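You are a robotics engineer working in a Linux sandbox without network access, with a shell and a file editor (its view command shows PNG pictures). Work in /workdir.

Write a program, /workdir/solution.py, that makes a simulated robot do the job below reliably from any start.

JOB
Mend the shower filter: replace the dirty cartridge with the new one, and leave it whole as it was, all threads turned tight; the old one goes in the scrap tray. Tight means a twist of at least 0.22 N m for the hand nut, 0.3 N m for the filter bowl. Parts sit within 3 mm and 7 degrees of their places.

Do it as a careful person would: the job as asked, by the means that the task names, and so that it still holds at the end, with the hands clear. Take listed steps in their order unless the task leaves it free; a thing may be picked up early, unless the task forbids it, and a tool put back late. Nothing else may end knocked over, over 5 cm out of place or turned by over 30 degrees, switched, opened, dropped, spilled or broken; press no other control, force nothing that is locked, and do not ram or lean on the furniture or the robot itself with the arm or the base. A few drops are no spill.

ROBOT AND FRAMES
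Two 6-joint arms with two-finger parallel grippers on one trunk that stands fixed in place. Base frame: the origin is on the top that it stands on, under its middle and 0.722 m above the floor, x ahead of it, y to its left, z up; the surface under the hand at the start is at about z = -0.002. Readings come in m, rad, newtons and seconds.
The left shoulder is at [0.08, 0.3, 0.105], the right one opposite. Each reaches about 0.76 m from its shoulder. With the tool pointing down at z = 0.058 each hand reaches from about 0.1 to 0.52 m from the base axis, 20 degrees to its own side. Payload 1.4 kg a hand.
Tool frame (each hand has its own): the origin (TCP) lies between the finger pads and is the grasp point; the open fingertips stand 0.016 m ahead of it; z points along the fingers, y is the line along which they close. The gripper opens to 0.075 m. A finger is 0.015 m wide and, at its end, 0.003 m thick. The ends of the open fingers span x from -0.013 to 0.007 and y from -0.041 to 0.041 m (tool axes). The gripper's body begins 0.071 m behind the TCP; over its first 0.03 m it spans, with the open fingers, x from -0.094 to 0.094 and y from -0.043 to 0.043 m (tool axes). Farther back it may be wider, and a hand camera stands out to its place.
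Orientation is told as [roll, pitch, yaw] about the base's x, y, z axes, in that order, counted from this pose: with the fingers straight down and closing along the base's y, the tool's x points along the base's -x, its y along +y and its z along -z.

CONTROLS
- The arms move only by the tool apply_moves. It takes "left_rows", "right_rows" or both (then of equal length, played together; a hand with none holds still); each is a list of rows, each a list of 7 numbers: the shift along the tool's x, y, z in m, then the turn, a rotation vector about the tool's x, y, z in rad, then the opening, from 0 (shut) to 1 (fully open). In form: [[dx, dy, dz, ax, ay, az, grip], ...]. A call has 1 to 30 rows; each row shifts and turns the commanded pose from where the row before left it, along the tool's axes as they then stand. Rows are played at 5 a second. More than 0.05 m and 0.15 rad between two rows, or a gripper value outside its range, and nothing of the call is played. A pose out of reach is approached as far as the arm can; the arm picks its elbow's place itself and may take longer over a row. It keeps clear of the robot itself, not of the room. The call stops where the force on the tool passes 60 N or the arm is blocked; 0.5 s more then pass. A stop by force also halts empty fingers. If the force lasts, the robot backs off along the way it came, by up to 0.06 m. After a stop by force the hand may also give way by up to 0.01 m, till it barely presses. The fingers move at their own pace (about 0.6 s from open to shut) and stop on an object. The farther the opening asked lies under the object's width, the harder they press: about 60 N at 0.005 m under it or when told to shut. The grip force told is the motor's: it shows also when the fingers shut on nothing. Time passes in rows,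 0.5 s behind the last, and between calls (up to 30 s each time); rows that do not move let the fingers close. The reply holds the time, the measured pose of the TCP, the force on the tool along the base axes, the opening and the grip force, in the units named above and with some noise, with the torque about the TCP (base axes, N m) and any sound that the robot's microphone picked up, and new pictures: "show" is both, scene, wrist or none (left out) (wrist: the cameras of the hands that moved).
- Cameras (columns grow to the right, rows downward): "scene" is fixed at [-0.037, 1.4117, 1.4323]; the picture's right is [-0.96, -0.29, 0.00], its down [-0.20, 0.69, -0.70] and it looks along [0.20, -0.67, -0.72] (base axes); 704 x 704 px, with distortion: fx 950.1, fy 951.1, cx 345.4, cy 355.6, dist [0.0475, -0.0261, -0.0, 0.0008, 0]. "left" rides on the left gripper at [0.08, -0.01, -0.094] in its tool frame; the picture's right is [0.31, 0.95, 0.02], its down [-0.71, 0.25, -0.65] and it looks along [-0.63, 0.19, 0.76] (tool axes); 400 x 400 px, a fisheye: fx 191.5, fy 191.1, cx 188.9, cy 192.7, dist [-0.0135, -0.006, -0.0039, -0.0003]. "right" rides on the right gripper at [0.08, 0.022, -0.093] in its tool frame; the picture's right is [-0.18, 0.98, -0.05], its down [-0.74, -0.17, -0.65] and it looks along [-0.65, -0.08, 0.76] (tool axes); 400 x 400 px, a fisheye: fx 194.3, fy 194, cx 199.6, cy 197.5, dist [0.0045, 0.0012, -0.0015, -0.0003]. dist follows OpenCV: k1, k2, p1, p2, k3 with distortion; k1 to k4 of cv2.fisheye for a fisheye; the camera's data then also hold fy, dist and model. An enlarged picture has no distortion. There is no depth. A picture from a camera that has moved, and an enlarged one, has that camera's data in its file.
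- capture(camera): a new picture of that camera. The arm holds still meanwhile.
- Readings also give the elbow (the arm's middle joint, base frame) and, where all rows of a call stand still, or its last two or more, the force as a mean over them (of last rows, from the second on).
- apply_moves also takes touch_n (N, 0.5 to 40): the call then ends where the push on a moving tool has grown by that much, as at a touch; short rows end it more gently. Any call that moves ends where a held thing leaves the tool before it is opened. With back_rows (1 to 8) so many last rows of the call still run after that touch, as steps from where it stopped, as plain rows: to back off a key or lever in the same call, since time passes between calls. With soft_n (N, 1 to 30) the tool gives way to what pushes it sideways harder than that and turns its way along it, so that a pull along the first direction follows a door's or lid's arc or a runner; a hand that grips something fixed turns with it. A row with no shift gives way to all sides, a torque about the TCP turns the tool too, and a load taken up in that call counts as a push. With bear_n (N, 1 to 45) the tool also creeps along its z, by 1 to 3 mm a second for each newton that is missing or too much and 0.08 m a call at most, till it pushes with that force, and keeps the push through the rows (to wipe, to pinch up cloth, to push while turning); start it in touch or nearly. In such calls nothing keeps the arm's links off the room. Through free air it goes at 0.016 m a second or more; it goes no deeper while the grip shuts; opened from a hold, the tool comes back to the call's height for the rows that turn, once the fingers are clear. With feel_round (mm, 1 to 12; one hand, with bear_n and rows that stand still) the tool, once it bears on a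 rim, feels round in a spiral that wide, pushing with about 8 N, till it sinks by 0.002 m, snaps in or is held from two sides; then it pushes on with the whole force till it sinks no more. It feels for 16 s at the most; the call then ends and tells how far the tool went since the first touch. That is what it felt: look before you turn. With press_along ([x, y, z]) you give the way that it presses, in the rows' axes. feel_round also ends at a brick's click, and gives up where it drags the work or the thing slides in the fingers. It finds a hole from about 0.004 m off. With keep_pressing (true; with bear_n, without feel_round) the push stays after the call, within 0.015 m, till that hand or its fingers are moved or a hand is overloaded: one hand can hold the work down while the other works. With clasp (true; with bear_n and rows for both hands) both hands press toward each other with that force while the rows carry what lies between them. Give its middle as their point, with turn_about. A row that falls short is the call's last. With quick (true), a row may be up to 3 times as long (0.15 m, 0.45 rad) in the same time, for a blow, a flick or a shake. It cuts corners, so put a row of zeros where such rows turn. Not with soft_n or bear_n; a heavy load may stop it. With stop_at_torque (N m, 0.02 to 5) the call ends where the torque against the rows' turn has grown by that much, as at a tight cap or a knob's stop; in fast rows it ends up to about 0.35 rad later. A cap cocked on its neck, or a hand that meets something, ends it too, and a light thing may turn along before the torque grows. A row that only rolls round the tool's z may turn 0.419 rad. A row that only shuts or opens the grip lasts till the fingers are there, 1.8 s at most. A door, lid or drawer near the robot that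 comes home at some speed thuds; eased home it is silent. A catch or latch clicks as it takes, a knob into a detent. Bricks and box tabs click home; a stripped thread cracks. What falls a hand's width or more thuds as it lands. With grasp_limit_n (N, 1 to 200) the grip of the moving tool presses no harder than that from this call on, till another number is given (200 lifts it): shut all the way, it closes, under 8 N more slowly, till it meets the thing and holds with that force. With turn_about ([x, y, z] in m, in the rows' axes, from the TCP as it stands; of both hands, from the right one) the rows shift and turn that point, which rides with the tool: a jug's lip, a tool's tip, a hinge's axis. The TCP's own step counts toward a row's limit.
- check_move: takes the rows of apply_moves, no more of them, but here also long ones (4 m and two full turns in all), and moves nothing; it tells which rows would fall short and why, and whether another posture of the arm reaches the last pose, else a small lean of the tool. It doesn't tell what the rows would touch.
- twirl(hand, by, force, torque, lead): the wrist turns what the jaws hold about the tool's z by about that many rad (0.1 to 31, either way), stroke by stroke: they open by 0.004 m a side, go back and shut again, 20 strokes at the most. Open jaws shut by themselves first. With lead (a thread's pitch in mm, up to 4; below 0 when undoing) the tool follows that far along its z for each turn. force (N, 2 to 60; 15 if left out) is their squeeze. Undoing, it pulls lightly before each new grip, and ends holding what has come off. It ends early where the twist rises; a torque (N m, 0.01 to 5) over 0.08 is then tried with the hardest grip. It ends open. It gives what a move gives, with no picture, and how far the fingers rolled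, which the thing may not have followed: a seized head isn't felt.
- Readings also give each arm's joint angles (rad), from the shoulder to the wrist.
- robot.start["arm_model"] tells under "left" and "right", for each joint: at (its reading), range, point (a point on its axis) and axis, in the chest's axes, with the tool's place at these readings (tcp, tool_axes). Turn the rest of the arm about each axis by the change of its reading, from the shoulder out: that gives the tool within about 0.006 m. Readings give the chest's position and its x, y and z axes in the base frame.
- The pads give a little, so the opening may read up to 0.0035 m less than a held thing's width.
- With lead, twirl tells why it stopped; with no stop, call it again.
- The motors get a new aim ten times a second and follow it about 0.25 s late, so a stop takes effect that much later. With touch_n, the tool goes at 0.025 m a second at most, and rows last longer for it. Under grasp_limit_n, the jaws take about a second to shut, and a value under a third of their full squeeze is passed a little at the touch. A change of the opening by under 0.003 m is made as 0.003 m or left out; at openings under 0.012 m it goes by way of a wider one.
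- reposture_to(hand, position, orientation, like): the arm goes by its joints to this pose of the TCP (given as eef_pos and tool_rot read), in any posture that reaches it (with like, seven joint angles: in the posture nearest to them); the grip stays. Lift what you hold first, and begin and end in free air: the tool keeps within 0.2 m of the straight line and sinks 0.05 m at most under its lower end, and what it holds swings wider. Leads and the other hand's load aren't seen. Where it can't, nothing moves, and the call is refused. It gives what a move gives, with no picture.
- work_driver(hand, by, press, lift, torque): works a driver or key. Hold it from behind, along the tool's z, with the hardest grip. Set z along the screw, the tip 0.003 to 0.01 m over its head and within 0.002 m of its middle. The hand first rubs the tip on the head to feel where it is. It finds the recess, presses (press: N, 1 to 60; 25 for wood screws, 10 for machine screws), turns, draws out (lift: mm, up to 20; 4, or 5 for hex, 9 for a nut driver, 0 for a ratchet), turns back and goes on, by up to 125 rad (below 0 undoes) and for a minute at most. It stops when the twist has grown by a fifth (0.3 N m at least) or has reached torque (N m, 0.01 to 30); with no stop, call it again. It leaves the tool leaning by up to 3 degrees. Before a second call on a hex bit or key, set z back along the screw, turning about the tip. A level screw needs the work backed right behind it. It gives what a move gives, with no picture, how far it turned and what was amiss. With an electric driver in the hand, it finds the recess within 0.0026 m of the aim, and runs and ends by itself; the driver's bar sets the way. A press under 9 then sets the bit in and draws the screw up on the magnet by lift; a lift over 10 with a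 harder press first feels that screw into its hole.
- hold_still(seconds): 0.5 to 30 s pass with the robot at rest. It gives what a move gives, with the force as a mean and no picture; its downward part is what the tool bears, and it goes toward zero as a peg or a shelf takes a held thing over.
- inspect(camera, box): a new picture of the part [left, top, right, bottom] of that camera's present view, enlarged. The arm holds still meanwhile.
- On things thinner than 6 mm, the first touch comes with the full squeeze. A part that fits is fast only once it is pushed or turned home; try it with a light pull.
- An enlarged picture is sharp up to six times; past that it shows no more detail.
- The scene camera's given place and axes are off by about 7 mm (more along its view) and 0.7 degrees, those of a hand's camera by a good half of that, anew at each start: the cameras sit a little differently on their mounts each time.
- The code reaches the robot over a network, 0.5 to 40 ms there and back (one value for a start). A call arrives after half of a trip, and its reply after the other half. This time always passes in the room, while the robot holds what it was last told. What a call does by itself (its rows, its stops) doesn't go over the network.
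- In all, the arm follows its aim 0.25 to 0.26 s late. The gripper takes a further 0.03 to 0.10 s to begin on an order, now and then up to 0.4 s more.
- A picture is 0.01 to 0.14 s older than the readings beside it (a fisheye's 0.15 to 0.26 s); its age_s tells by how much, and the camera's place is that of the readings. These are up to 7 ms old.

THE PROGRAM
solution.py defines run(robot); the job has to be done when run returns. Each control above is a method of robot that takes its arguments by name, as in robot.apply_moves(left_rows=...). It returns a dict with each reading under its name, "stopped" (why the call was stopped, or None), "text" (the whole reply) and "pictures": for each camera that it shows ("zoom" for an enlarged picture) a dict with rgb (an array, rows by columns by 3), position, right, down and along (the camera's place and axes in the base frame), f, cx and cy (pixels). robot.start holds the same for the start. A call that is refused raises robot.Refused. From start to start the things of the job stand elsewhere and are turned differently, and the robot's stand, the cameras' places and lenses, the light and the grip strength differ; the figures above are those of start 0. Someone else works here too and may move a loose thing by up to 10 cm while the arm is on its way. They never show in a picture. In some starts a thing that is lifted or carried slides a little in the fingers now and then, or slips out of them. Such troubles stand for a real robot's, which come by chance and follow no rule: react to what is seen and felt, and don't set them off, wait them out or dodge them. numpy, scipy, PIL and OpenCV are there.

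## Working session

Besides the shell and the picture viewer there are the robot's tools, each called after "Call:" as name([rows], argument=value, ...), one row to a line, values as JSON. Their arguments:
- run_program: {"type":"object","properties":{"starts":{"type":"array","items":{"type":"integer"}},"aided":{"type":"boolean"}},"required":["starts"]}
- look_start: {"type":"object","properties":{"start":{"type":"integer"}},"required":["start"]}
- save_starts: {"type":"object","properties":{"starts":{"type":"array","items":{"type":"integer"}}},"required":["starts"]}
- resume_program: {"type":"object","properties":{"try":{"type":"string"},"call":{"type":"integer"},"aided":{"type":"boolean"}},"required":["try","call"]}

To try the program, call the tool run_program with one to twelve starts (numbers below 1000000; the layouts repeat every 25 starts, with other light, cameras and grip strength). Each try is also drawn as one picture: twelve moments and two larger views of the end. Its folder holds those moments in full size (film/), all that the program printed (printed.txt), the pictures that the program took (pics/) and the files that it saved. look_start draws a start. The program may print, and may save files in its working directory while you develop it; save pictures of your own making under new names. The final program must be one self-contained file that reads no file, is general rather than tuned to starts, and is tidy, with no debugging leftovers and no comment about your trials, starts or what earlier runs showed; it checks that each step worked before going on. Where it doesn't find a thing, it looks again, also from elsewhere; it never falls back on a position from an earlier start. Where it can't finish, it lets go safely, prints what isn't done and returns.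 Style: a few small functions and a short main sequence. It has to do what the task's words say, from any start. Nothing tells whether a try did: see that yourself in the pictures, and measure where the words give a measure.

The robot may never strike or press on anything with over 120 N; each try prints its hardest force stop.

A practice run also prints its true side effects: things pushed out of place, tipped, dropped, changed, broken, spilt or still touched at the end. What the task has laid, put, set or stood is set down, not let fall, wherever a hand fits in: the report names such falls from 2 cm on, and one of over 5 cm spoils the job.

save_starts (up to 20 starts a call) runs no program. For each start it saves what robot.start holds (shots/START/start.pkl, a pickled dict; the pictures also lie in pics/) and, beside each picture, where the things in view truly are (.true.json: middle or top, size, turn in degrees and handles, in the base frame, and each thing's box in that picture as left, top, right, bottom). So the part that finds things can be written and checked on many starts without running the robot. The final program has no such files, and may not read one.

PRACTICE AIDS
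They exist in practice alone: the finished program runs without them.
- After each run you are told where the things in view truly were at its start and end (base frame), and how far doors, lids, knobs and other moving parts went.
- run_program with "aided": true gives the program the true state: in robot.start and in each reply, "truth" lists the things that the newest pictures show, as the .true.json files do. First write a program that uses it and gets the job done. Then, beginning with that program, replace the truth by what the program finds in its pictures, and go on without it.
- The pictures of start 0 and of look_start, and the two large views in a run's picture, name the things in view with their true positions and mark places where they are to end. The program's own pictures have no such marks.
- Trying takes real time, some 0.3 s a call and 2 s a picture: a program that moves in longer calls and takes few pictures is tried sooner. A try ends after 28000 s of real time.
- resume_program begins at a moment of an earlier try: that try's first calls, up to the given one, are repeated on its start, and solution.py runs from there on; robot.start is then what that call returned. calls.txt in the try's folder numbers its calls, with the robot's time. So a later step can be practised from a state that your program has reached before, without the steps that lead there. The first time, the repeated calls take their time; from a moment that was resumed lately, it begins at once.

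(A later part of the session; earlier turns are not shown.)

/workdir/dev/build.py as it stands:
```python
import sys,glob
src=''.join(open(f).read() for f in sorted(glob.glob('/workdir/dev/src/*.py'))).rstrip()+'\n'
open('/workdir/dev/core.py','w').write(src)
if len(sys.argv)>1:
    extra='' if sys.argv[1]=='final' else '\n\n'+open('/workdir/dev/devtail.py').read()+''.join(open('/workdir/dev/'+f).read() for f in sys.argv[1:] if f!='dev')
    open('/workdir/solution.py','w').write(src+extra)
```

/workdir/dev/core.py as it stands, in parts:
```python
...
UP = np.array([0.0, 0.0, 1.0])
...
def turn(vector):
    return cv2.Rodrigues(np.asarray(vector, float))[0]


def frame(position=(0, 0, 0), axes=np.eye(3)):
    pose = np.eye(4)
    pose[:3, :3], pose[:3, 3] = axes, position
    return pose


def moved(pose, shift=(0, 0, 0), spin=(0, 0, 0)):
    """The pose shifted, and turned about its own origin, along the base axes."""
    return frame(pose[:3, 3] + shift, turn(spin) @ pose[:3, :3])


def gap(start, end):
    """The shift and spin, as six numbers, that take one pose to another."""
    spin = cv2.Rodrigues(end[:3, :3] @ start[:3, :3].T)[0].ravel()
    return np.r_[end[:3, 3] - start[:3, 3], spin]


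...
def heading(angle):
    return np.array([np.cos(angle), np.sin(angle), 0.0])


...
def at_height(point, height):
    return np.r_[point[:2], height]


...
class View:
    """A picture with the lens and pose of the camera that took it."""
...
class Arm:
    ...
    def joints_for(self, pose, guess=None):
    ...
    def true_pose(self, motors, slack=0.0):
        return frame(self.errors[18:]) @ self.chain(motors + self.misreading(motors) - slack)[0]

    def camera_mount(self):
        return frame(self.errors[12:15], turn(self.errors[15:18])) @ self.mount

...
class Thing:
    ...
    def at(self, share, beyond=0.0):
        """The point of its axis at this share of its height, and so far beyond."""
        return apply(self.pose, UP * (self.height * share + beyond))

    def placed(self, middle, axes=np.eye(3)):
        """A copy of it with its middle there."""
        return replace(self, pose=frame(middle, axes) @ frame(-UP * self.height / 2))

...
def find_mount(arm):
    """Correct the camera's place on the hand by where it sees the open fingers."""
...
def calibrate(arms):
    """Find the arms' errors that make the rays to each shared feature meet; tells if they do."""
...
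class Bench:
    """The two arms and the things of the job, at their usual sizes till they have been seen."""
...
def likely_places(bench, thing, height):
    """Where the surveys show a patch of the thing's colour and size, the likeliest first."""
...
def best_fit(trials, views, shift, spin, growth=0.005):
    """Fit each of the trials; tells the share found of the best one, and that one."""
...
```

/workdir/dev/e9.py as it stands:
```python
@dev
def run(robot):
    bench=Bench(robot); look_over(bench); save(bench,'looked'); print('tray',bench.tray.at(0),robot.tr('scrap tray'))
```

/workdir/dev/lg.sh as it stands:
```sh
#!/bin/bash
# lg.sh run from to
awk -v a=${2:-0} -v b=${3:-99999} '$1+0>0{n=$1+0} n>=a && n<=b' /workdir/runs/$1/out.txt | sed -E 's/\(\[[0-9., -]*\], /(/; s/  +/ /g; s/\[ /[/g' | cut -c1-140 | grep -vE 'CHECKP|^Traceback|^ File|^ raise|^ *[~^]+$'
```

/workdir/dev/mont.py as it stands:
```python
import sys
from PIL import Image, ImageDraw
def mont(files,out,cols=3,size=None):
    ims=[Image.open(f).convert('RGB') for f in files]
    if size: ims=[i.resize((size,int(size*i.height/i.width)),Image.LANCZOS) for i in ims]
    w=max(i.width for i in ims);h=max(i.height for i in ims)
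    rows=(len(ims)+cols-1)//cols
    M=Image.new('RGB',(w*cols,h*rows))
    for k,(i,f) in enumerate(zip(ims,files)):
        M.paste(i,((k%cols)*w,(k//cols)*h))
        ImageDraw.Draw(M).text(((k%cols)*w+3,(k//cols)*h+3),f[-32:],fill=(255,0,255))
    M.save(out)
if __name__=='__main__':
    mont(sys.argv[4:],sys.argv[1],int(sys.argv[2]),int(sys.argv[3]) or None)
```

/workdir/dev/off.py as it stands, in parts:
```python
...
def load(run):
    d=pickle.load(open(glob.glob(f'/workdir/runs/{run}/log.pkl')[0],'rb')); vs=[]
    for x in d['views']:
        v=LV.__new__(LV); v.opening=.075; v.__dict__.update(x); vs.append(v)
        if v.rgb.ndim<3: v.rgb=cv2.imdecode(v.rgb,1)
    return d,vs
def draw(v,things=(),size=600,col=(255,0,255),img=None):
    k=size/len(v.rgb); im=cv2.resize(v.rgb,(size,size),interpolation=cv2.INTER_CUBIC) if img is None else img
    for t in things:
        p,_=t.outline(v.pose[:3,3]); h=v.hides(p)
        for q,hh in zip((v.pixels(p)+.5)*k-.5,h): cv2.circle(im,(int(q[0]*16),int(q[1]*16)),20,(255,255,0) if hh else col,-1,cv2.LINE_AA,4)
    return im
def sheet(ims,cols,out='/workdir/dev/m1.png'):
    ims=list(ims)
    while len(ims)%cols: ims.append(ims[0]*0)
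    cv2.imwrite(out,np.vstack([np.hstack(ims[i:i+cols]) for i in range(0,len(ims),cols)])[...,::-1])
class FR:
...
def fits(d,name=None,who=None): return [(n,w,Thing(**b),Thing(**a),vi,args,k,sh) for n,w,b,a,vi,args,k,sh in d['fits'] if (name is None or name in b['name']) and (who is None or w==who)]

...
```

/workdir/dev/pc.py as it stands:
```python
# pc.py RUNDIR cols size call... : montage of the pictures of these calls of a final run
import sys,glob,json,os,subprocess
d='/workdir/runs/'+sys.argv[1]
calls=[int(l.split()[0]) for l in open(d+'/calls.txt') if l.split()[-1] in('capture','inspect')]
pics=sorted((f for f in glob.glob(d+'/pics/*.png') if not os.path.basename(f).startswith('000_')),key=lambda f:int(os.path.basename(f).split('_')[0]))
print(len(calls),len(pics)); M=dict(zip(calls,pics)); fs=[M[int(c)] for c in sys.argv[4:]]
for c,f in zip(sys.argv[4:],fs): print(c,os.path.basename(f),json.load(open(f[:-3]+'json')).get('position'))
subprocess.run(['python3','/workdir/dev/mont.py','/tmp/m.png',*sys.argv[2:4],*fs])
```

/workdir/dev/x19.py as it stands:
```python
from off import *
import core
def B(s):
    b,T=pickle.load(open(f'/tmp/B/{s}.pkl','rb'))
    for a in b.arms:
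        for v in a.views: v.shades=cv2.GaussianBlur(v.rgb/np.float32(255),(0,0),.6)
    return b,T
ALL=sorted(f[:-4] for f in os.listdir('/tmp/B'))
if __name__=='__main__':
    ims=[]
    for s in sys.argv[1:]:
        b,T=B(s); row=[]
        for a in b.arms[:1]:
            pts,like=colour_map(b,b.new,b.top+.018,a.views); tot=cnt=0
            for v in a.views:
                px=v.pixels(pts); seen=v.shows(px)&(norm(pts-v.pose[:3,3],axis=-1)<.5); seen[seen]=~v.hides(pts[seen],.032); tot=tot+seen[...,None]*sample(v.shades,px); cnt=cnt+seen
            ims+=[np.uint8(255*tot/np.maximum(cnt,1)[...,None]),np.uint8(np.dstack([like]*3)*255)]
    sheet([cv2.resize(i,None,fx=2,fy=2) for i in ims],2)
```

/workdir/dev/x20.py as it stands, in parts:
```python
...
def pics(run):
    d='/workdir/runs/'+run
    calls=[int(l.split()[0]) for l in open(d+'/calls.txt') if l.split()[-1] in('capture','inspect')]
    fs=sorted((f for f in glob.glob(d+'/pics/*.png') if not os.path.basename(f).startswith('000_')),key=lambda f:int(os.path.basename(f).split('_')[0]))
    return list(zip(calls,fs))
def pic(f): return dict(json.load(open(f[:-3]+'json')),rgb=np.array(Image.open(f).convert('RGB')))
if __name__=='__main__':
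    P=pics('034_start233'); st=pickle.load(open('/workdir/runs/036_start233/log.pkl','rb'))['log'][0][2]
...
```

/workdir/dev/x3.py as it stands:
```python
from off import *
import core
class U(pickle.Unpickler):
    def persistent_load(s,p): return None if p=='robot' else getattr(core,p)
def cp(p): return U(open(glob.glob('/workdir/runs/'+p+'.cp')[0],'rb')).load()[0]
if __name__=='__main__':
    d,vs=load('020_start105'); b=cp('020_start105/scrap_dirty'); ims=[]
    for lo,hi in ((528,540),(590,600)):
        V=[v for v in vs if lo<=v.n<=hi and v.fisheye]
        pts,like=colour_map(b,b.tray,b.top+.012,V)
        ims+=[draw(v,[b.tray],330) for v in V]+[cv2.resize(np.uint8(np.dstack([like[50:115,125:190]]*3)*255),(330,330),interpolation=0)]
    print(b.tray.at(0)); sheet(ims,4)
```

```bash
cd /workdir; python3 dev/pc.py 039_start408 3 330 85 88 91 94 97 100 | head -1; cd dev; python3 build.py e9.py
```

```text
128 128
```

View /tmp/m.png

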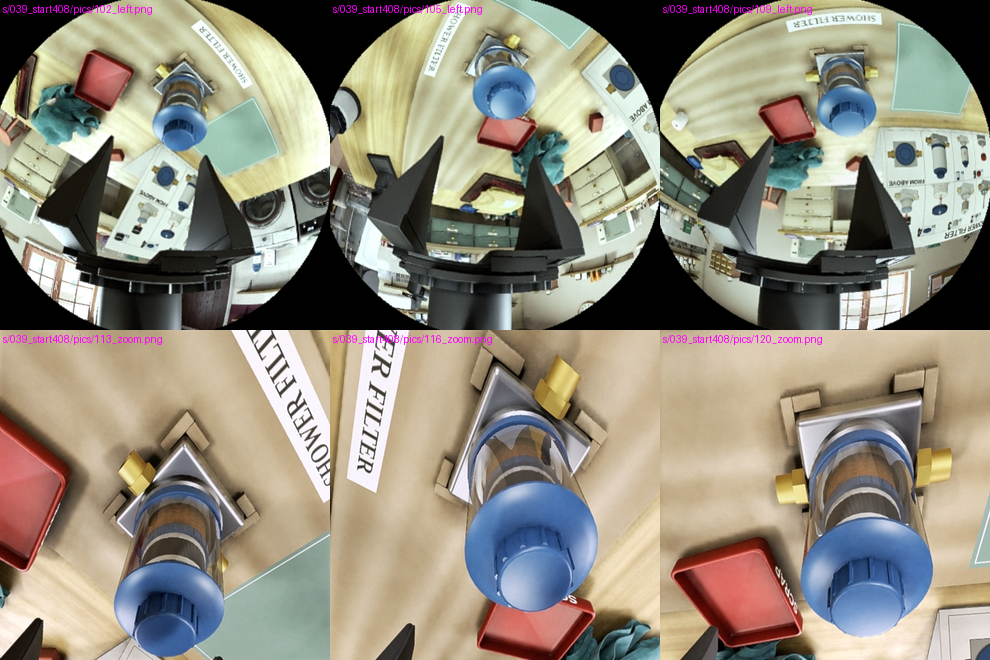

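Call:
run_program(starts=[408], aided=true)

```text
start 408: the program ran to its end; ended at 203 s after 121 calls; force stops 0; side effects: none; picture: runs/040_start408/film.png
truly, at the start (base frame, m): new cartridge middle [0.243, -0.299, 0.02], turned -102.0 degrees; spacer disc middle [0.346, 0.126, 0.074], turned -104.0 degrees; carbon block middle [0.346, 0.126, 0.093], turned -104.0 degrees; hand nut middle [0.346, 0.126, 0.114], turned -104.0 degrees; filter bowl middle [0.346, 0.126, 0.092], turned 97.0 degrees; dirty cartridge middle [0.346, 0.126, 0.052], turned -104.0 degrees; scrap tray top [0.411, -0.014, 0.006], turned 174.0 degrees; folded yellow t-shirt middle [0.516, -0.359, 0.026], turned 78.0 degrees; folded red t-shirt middle [0.507, -0.349, 0.005], turned 75.0 degrees; linen tray middle [0.51, -0.355, -0.004], turned 76.0 degrees; filter head middle [0.346, 0.126, 0.06], turned -104.0 degrees; filter leaflet middle [0.654, 0.346, 0.123], turned -104.0 degrees; blue dish middle [0.414, -0.524, -0.001], turned 72.0 degrees; teal t-shirt middle [0.551, -0.1, 0.023], its own corners (two of the hem, then the upper outer ends) [[0.628, -0.109, -0.008], [0.566, -0.112, -0.008], [0.55, -0.006, -0.008], [0.597, -0.183, -0.008]], the middle of its top edge [0.482, -0.046, -0.003], 20% lying open; service board middle [0.328, 0.052, 0.0], turned -104.0 degrees; scrap tray middle [0.411, -0.014, 0.013], turned 174.0 degrees
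truly, at the end (base frame, m): new cartridge middle [0.243, -0.299, 0.02], turned -102.0 degrees; spacer disc middle [0.346, 0.126, 0.074], turned -104.0 degrees; carbon block middle [0.346, 0.126, 0.093], turned -104.0 degrees; filter bowl middle [0.346, 0.126, 0.092], turned 97.0 degrees; dirty cartridge middle [0.346, 0.126, 0.052], turned -104.0 degrees; scrap tray top [0.411, -0.014, 0.006], turned 174.0 degrees; folded yellow t-shirt middle [0.516, -0.359, 0.026], turned 78.0 degrees; folded red t-shirt middle [0.507, -0.349, 0.005], turned 75.0 degrees; linen tray middle [0.51, -0.355, -0.004], turned 76.0 degrees; blue dish middle [0.414, -0.524, -0.001], turned 72.0 degrees; scrap tray middle [0.411, -0.014, 0.013], turned 174.0 degrees; teal t-shirt middle [0.551, -0.1, 0.023], its own corners (two of the hem, then the upper outer ends) [[0.628, -0.109, -0.008], [0.566, -0.112, -0.008], [0.55, -0.006, -0.008], [0.597, -0.183, -0.008]], the middle of its top edge [0.482, -0.046, -0.003], 20% lying open; service board middle [0.328, 0.052, 0.0], turned -104.0 degrees; filter head middle [0.346, 0.126, 0.06], turned -104.0 degrees
```

```bash
cd /workdir/dev; ./lg.sh 040_start408 | grep fit; cat > x25.py <<'E'
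from x20 import *
from x3 import cp
d,dv=load('040_start408'); st=d['log'][0][2]; ref=cp('040_start408/looked')
def rebuild(run='039_start408'):
    P=pics(run); b=Bench(FR(st)); V=[]
    for i,(n,f) in enumerate(P[:44]):
        old=dv[i]; a=b.arms[old.side=='left']; v=View(pic(f)); v.motors=a.joints_for(v.pose@inv(a.mount),old.motors); v.slack=old.slack; v.opening=.075; v.side=old.side; V.append(v)
    for a in b.arms: a.views=[v for v in V[:38] if v.side==a.side]
    return b,V
if __name__=='__main__':
    b,V=rebuild()
    for a in b.arms: find_mount(a)
    print(calibrate(b.arms))
    for a,r in zip(b.arms,ref.arms): print(a.side,(gap(a.mount,r.mount)*1e3).round(1)); print((a.errors*1e3).round(0)); print((r.errors*1e3).round(0))
    a=b.arms[1]
    for v in V[38:]: v.tool=a.true_pose(v.motors,v.slack); v.pose=v.tool@a.camera_mount()
    p=likely_places(b,b.filter,.138)[0]; best=b.filter.placed(at_height(p,.082)); print(p)
    for views,shift in ((V[38:41],.008),(V[41:],.003)):
        trials=[replace(best,pose=best.pose@frame(axes=turn(UP*y))) for y in np.arange(-.8,.8,.16)]
        sh,best=best_fit(trials,views,shift,(.05,.05,.08),.02); print(sh,best.at(.5),best.tilt,best.scale)
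    sheet([draw(v,[best],400) for v in V[41:]],3)
E
python3 x25.py
```

```text
41 fit find_mount fingers 0.71 at [3.2 -2.7 -3.1] d [3.2 -2.7 -3.1] tilt [0.1 0.2 -0.3] s1.000
81 fit find_mount fingers 0.71 at [-0. 0.7 -6.6] d [-0. 0.7 -6.6] tilt [0.4 0.1 0. ] s1.000
91 fit best10 filter 0.50 at [337.1 120.4 74.8] d [5.1 16.4 -7.2] tilt [-0.4 1.8 -15. ] s1.000 err [-8.9 -5.6 14.8] 0
100 fit best10 filter 0.55 at [337.9 121.1 75.3] d [0.7 0.8 0.5] tilt [-0.1 1.3 -14.2] s1.003 err [-8.1 -4.9 15.3] 0
100 fit best18 mat 0.68 at [382.6 308.1 0.3] d [6.6 -3.9 -1.6] tilt [0.2 0.8 -14.3] s1.000
101 fit best1 mat 0.68 at [382.5 308.2 0.4] d [-0.1 0.1 0.1] tilt [0.1 1. -14.3] s0.999
121 fit best1 new cartridge 0.71 at [235.1 -300.5 18.8] d [-0.9 -0.5 0.3] tilt [-0.6 1. ] s1.001 err [-7.9 -1.5 -1.2] 0
True
right [-0.   0.   0.   0.1  0.   0. ]
[-2.  6.  3. 34.  7. 30.  0. 18. 11.  9. 54.  0. -1.  0.  1.  2.  4. -1.  0. -2. -2.]
[-4.  8.  2. 33.  7. 29.  0. 19. 12. 12. 45.  0. -0.  0.  1.  2.  5. -2.  2. -1. -2.]
left [ 0.   0.   0.  -0.  -0.1  0.1]
[ -2.  19.  -2.  25. -29.  43.   0.  13.   7.  11.  26.   0.   0.  -0.   0.   1.  -3.   1.  -0.   2.   2.]
[ -2.  22. -11.  31. -29.  42.   0.  17.   5.  12.  26.   0.   1.   0.   1.  -0.  -1.  -1.  -2.   1.   2.]
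[0.332 0.104 0.138]
0.4862104510728198 [0.3381 0.1213 0.075 ] [-0.018   0.0213  0.    ] 0.9931769487709328
0.5633350886382099 [0.3379 0.1223 0.0761] [-0.008   0.0262  0.    ] 0.986580151851262
```

View /workdir/dev/m1.png

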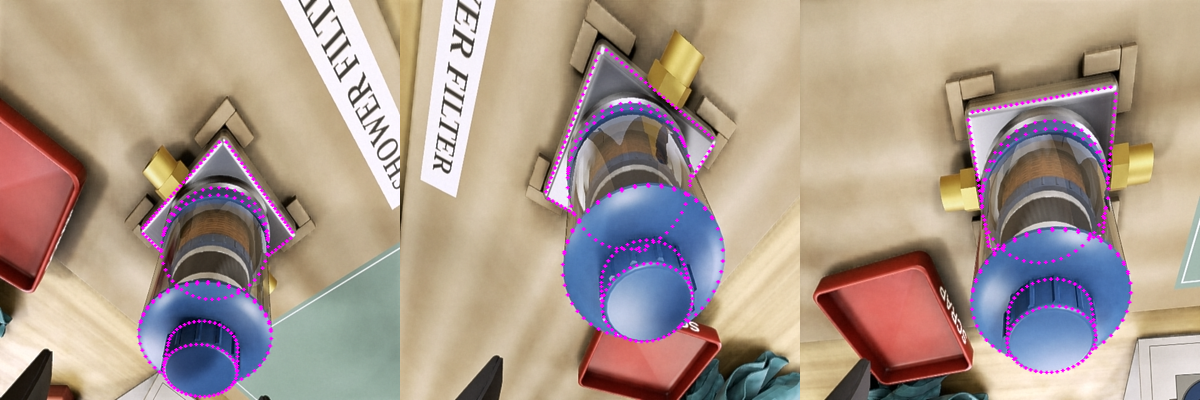

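```bash
cd /workdir/dev; cat > x26.py <<'E'
from off import *
rng=np.random.default_rng(1)
def yaws(b): return [replace(b,pose=b.pose@frame(axes=turn(UP*y))) for y in np.arange(-.8,.8,.16)]
def old(g,V): return best_fit(yaws(g),V,.008,(.05,.05,.08),.02)[1]
def ring(g,V):
    tr=[replace(g,pose=moved(g.pose,heading(2.4*n)*.006*np.sqrt(n))) for n in range(20)]
    b=best_fit(tr,V,.008,(.05,.05,0),0)[1]
    return best_fit(yaws(b),V,.003,(.05,.05,.08),.02)[1]
def ring1(g,V):
    tr=[replace(g,pose=moved(g.pose,heading(2.4*n)*.006*np.sqrt(n))) for n in range(20)]
    return best_fit(tr,V,.008,(.05,.05,0),0)[1]
for run in sys.argv[1:]:
    d,vs=load(run); F=fits(d,'filter','best_fit'); n=sorted({f[0] for f in F})[:2]
    f1=[f for f in F if f[0]==n[0]]; f2=max((f for f in F if f[0]==n[1]),key=lambda f:f[7]); V=[vs[i] for i in f1[0][4]]; Z=[vs[i] for i in f2[4]]; true=f2[3]; g0=f1[0][2]
    out={}; t=time.time()
    for k in range(6):
        g=g0.placed(at_height(true.at(.5)+heading(k*1.05+rng.random())*.022,.082))
        for f in (old,ring1):
            sh,b=best_fit(yaws(f(g,V)),Z,.003,(.05,.05,.08),.02); out.setdefault(f.__name__,[]).append(f'{sh:.2f}/{norm(b.at(.5)-true.at(.5))*1e3:.0f}')
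    print(run[9:],f'{f2[7]:.2f}',*[k+' '+' '.join(v) for k,v in out.items()],round(time.time()-t),flush=True); del d,vs
E
(python3 x26.py 040_start408 036_start311 036_start305 038_start59 > /tmp/a.txt &  python3 x26.py 036_start233 036_start310 036_start302 038_start184 > /tmp/b.txt; wait); cat /tmp/a.txt /tmp/b.txt
```

```text
408 0.55 old 0.55/0 0.32/12 0.34/11 0.34/9 0.33/7 0.55/0 ring1 0.55/0 0.55/0 0.55/0 0.55/0 0.55/0 0.55/0 66
311 0.49 old 0.49/0 0.30/9 0.49/0 0.49/0 0.49/0 0.49/0 ring1 0.49/0 0.49/0 0.49/0 0.49/0 0.49/0 0.49/0 66
305 0.54 old 0.53/0 0.24/13 0.32/5 0.22/15 0.30/10 0.53/0 ring1 0.53/0 0.53/0 0.53/0 0.53/0 0.53/0 0.53/0 69
59 0.55 old 0.41/5 0.19/19 0.53/1 0.43/3 0.44/2 0.32/9 ring1 0.55/0 0.55/0 0.55/0 0.55/0 0.55/0 0.55/0 64
233 0.52 old 0.51/0 0.35/12 0.31/12 0.35/9 0.34/7 0.51/0 ring1 0.51/0 0.51/0 0.51/0 0.51/0 0.51/0 0.51/0 68
310 0.55 old 0.54/0 0.31/7 0.54/0 0.46/2 0.54/0 0.54/0 ring1 0.54/0 0.54/0 0.54/0 0.54/0 0.54/0 0.54/0 66
302 0.56 old 0.55/0 0.32/9 0.49/1 0.51/2 0.44/2 0.55/0 ring1 0.55/0 0.55/0 0.55/0 0.55/0 0.55/0 0.55/0 69
184 0.52 old 0.52/0 0.26/15 0.32/8 0.29/10 0.28/11 0.53/0 ring1 0.52/0 0.52/0 0.52/0 0.53/0 0.53/0 0.52/0 63
```

```bash
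cd /workdir/dev; cat > x27.py <<'E'
from off import *
rng=np.random.default_rng(1)
tilts=[0*UP]+[heading(.57*n)*np.pi/2 for n in range(11)]+[heading(1.05*n)*.4 for n in range(6)]
def sp(g,c=20): return [replace(g,pose=moved(g.pose,heading(2.4*n)*.006*np.sqrt(n))) for n in range(c)]
def loc(g,V,new):
    sh,b=best_fit([replace(g)],V,.004,(.04,.04,0))
    for _ in range(3):
        if sh<.56: sh,b=best_fit((sp(b) if new else [b])+[g.placed(b.at(.5),turn(t)) for t in tilts],V,.008,(.2,.2,.2))
    return sh,b
for run in sys.argv[1:]:
    d,vs=load(run); F=fits(d,'new','best_fit'); f=max((f for f in F if f[0]==F[-1][0]),key=lambda f:f[7]); V=[vs[i] for i in f[4]]; true=f[3]; out={}; t=time.time()
    M=fits(d,'mat','best_fit'); mt=M[-1][3]; MV=[vs[i] for i in M[0][4]]
    for k in range(5):
        o=heading(k*1.26+rng.random())*.022
        g=true.placed(at_height(true.at(.5)+o,F[0][2].at(.5)[2]))
        for new in (0,1):
            sh,b=loc(g,V,new); out.setdefault('new%d'%new,[]).append(f'{sh:.2f}/{norm(b.at(.5)-true.at(.5))*1e3:.0f}')
        if k<3:
            sh,b=best_fit([mt.placed(mt.at(0)+o,turn(UP*y)) for y in np.arange(-.3,.31,.075)],MV,(.007,.007,.004),(.01,.01,.04)); out.setdefault('mat',[]).append(f'{sh:.2f}/{norm(b.at(.5)-mt.at(.5))*1e3:.0f}')
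    print(run[9:],*[k+' '+' '.join(v).replace('0.','.') for k,v in out.items()],round(time.time()-t),flush=True); del d,vs
E
(python3 x27.py 036_start300 036_start304 036_start305 036_start311 > /tmp/a.txt &  python3 x27.py 036_start233 036_start310 036_start302 038_start139 > /tmp/b.txt; wait); cat /tmp/a.txt /tmp/b.txt
```

```text
300 new0 .68/0 .68/0 .20/26 .34/23 .23/19 new1 .68/0 .68/0 .68/0 .68/0 .68/0 mat .67/1 .67/0 .66/4 66
304 new0 .71/0 .71/0 .71/0 .71/0 .71/0 new1 .71/0 .71/0 .71/0 .72/0 .72/0 mat .70/0 .69/0 .67/5 57
305 new0 .68/0 .68/0 .21/27 .68/0 .68/0 new1 .68/0 .68/0 .68/0 .68/0 .68/0 mat .68/0 .47/19 .68/0 46
311 new0 .73/0 .73/0 .73/0 .70/0 .71/0 new1 .73/0 .73/0 .73/0 .73/0 .73/0 mat .70/4 .54/21 .72/0 46
233 new0 .68/0 .68/0 .67/0 .67/0 .67/0 new1 .68/0 .67/0 .67/0 .67/0 .68/0 mat .72/0 .68/7 .68/7 46
310 new0 .64/0 .64/0 .21/25 .64/0 .64/0 new1 .64/0 .64/0 .64/0 .64/0 .64/0 mat .57/19 .75/6 .75/6 40
302 new0 .65/0 .17/35 .65/0 .64/0 .65/0 new1 .65/0 .65/0 .65/0 .65/0 .65/0 mat .56/7 .39/18 .57/0 62
139 new0 .28/28 .43/20 .71/0 .71/0 .71/0 new1 .71/0 .71/0 .71/0 .71/0 .71/0 mat .68/4 .47/18 .49/18 65
```

```bash
cd /workdir; ls dev dev/src; wc -l dev/src/* dev/final_v3.py
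```

```text
dev:
__pycache__
ba0.py
bl.py
build.py
core.py
core_old.py
devtail.py
e1.py
e10.py
e11.py
e12.py
e13.py
e14.py
e15.py
e2.py
e3.py
e4.py
e5.py
e6.py
e7.py
e8.py
e9.py
ed.py
final_v1.py
final_v2.py
final_v3.py
fit0.py
fit1.py
fr0.py
h1.py
lg.sh
lib0.py
m1.png
m2.png
m3.png
m4.png
mont.py
off.py
p1.py
p10.py
p11.py
p12.py
p13.py
p14.py
p15.py
p16.py
p17.py
p18.py
p19.py
p2.py
p20.py
p3.py
p4.py
p5.py
p6.py
p7.py
p8.py
p9.py
pat.sh
pc.py
px.py
sm.sh
src
src_ctx2
src_ctx3
src_ctx4
src_r021
src_r024
src_r029
src_v2
st.py
t1.py
t2.py
t3.py
t4.py
tcal.py
v1.py
v10.py
v11.py
v2.py
v3.py
v4.py
v5.py
v6.py
v7.py
v8.py
v9.py
w1.py
w2.py
w3.py
w4.py
w5.py
w6.py
w7.py
w8.py
x1.py
x10.py
x11.py
x12.py
x13.py
x14.py
x15.py
x16.py
x17.py
x18.py
x19.py
x2.py
x20.py
x21.py
x22.py
x23.py
x24.py
x25.py
x26.py
x27.py
x3.py
x4.py
x5.py
x6.py
x7.py
x8.py
x9.py

dev/src:
a_base.py
b_view.py
c_arm.py
e_fit.py
f_calib.py
g_bench.py
h_find.py
i_hands.py
j_job.py
    81 dev/src/a_base.py
    59 dev/src/b_view.py
   198 dev/src/c_arm.py
   133 dev/src/e_fit.py
   100 dev/src/f_calib.py
   110 dev/src/g_bench.py
   167 dev/src/h_find.py
   279 dev/src/i_hands.py
   162 dev/src/j_job.py
  1287 dev/final_v3.py
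  2576 total
```

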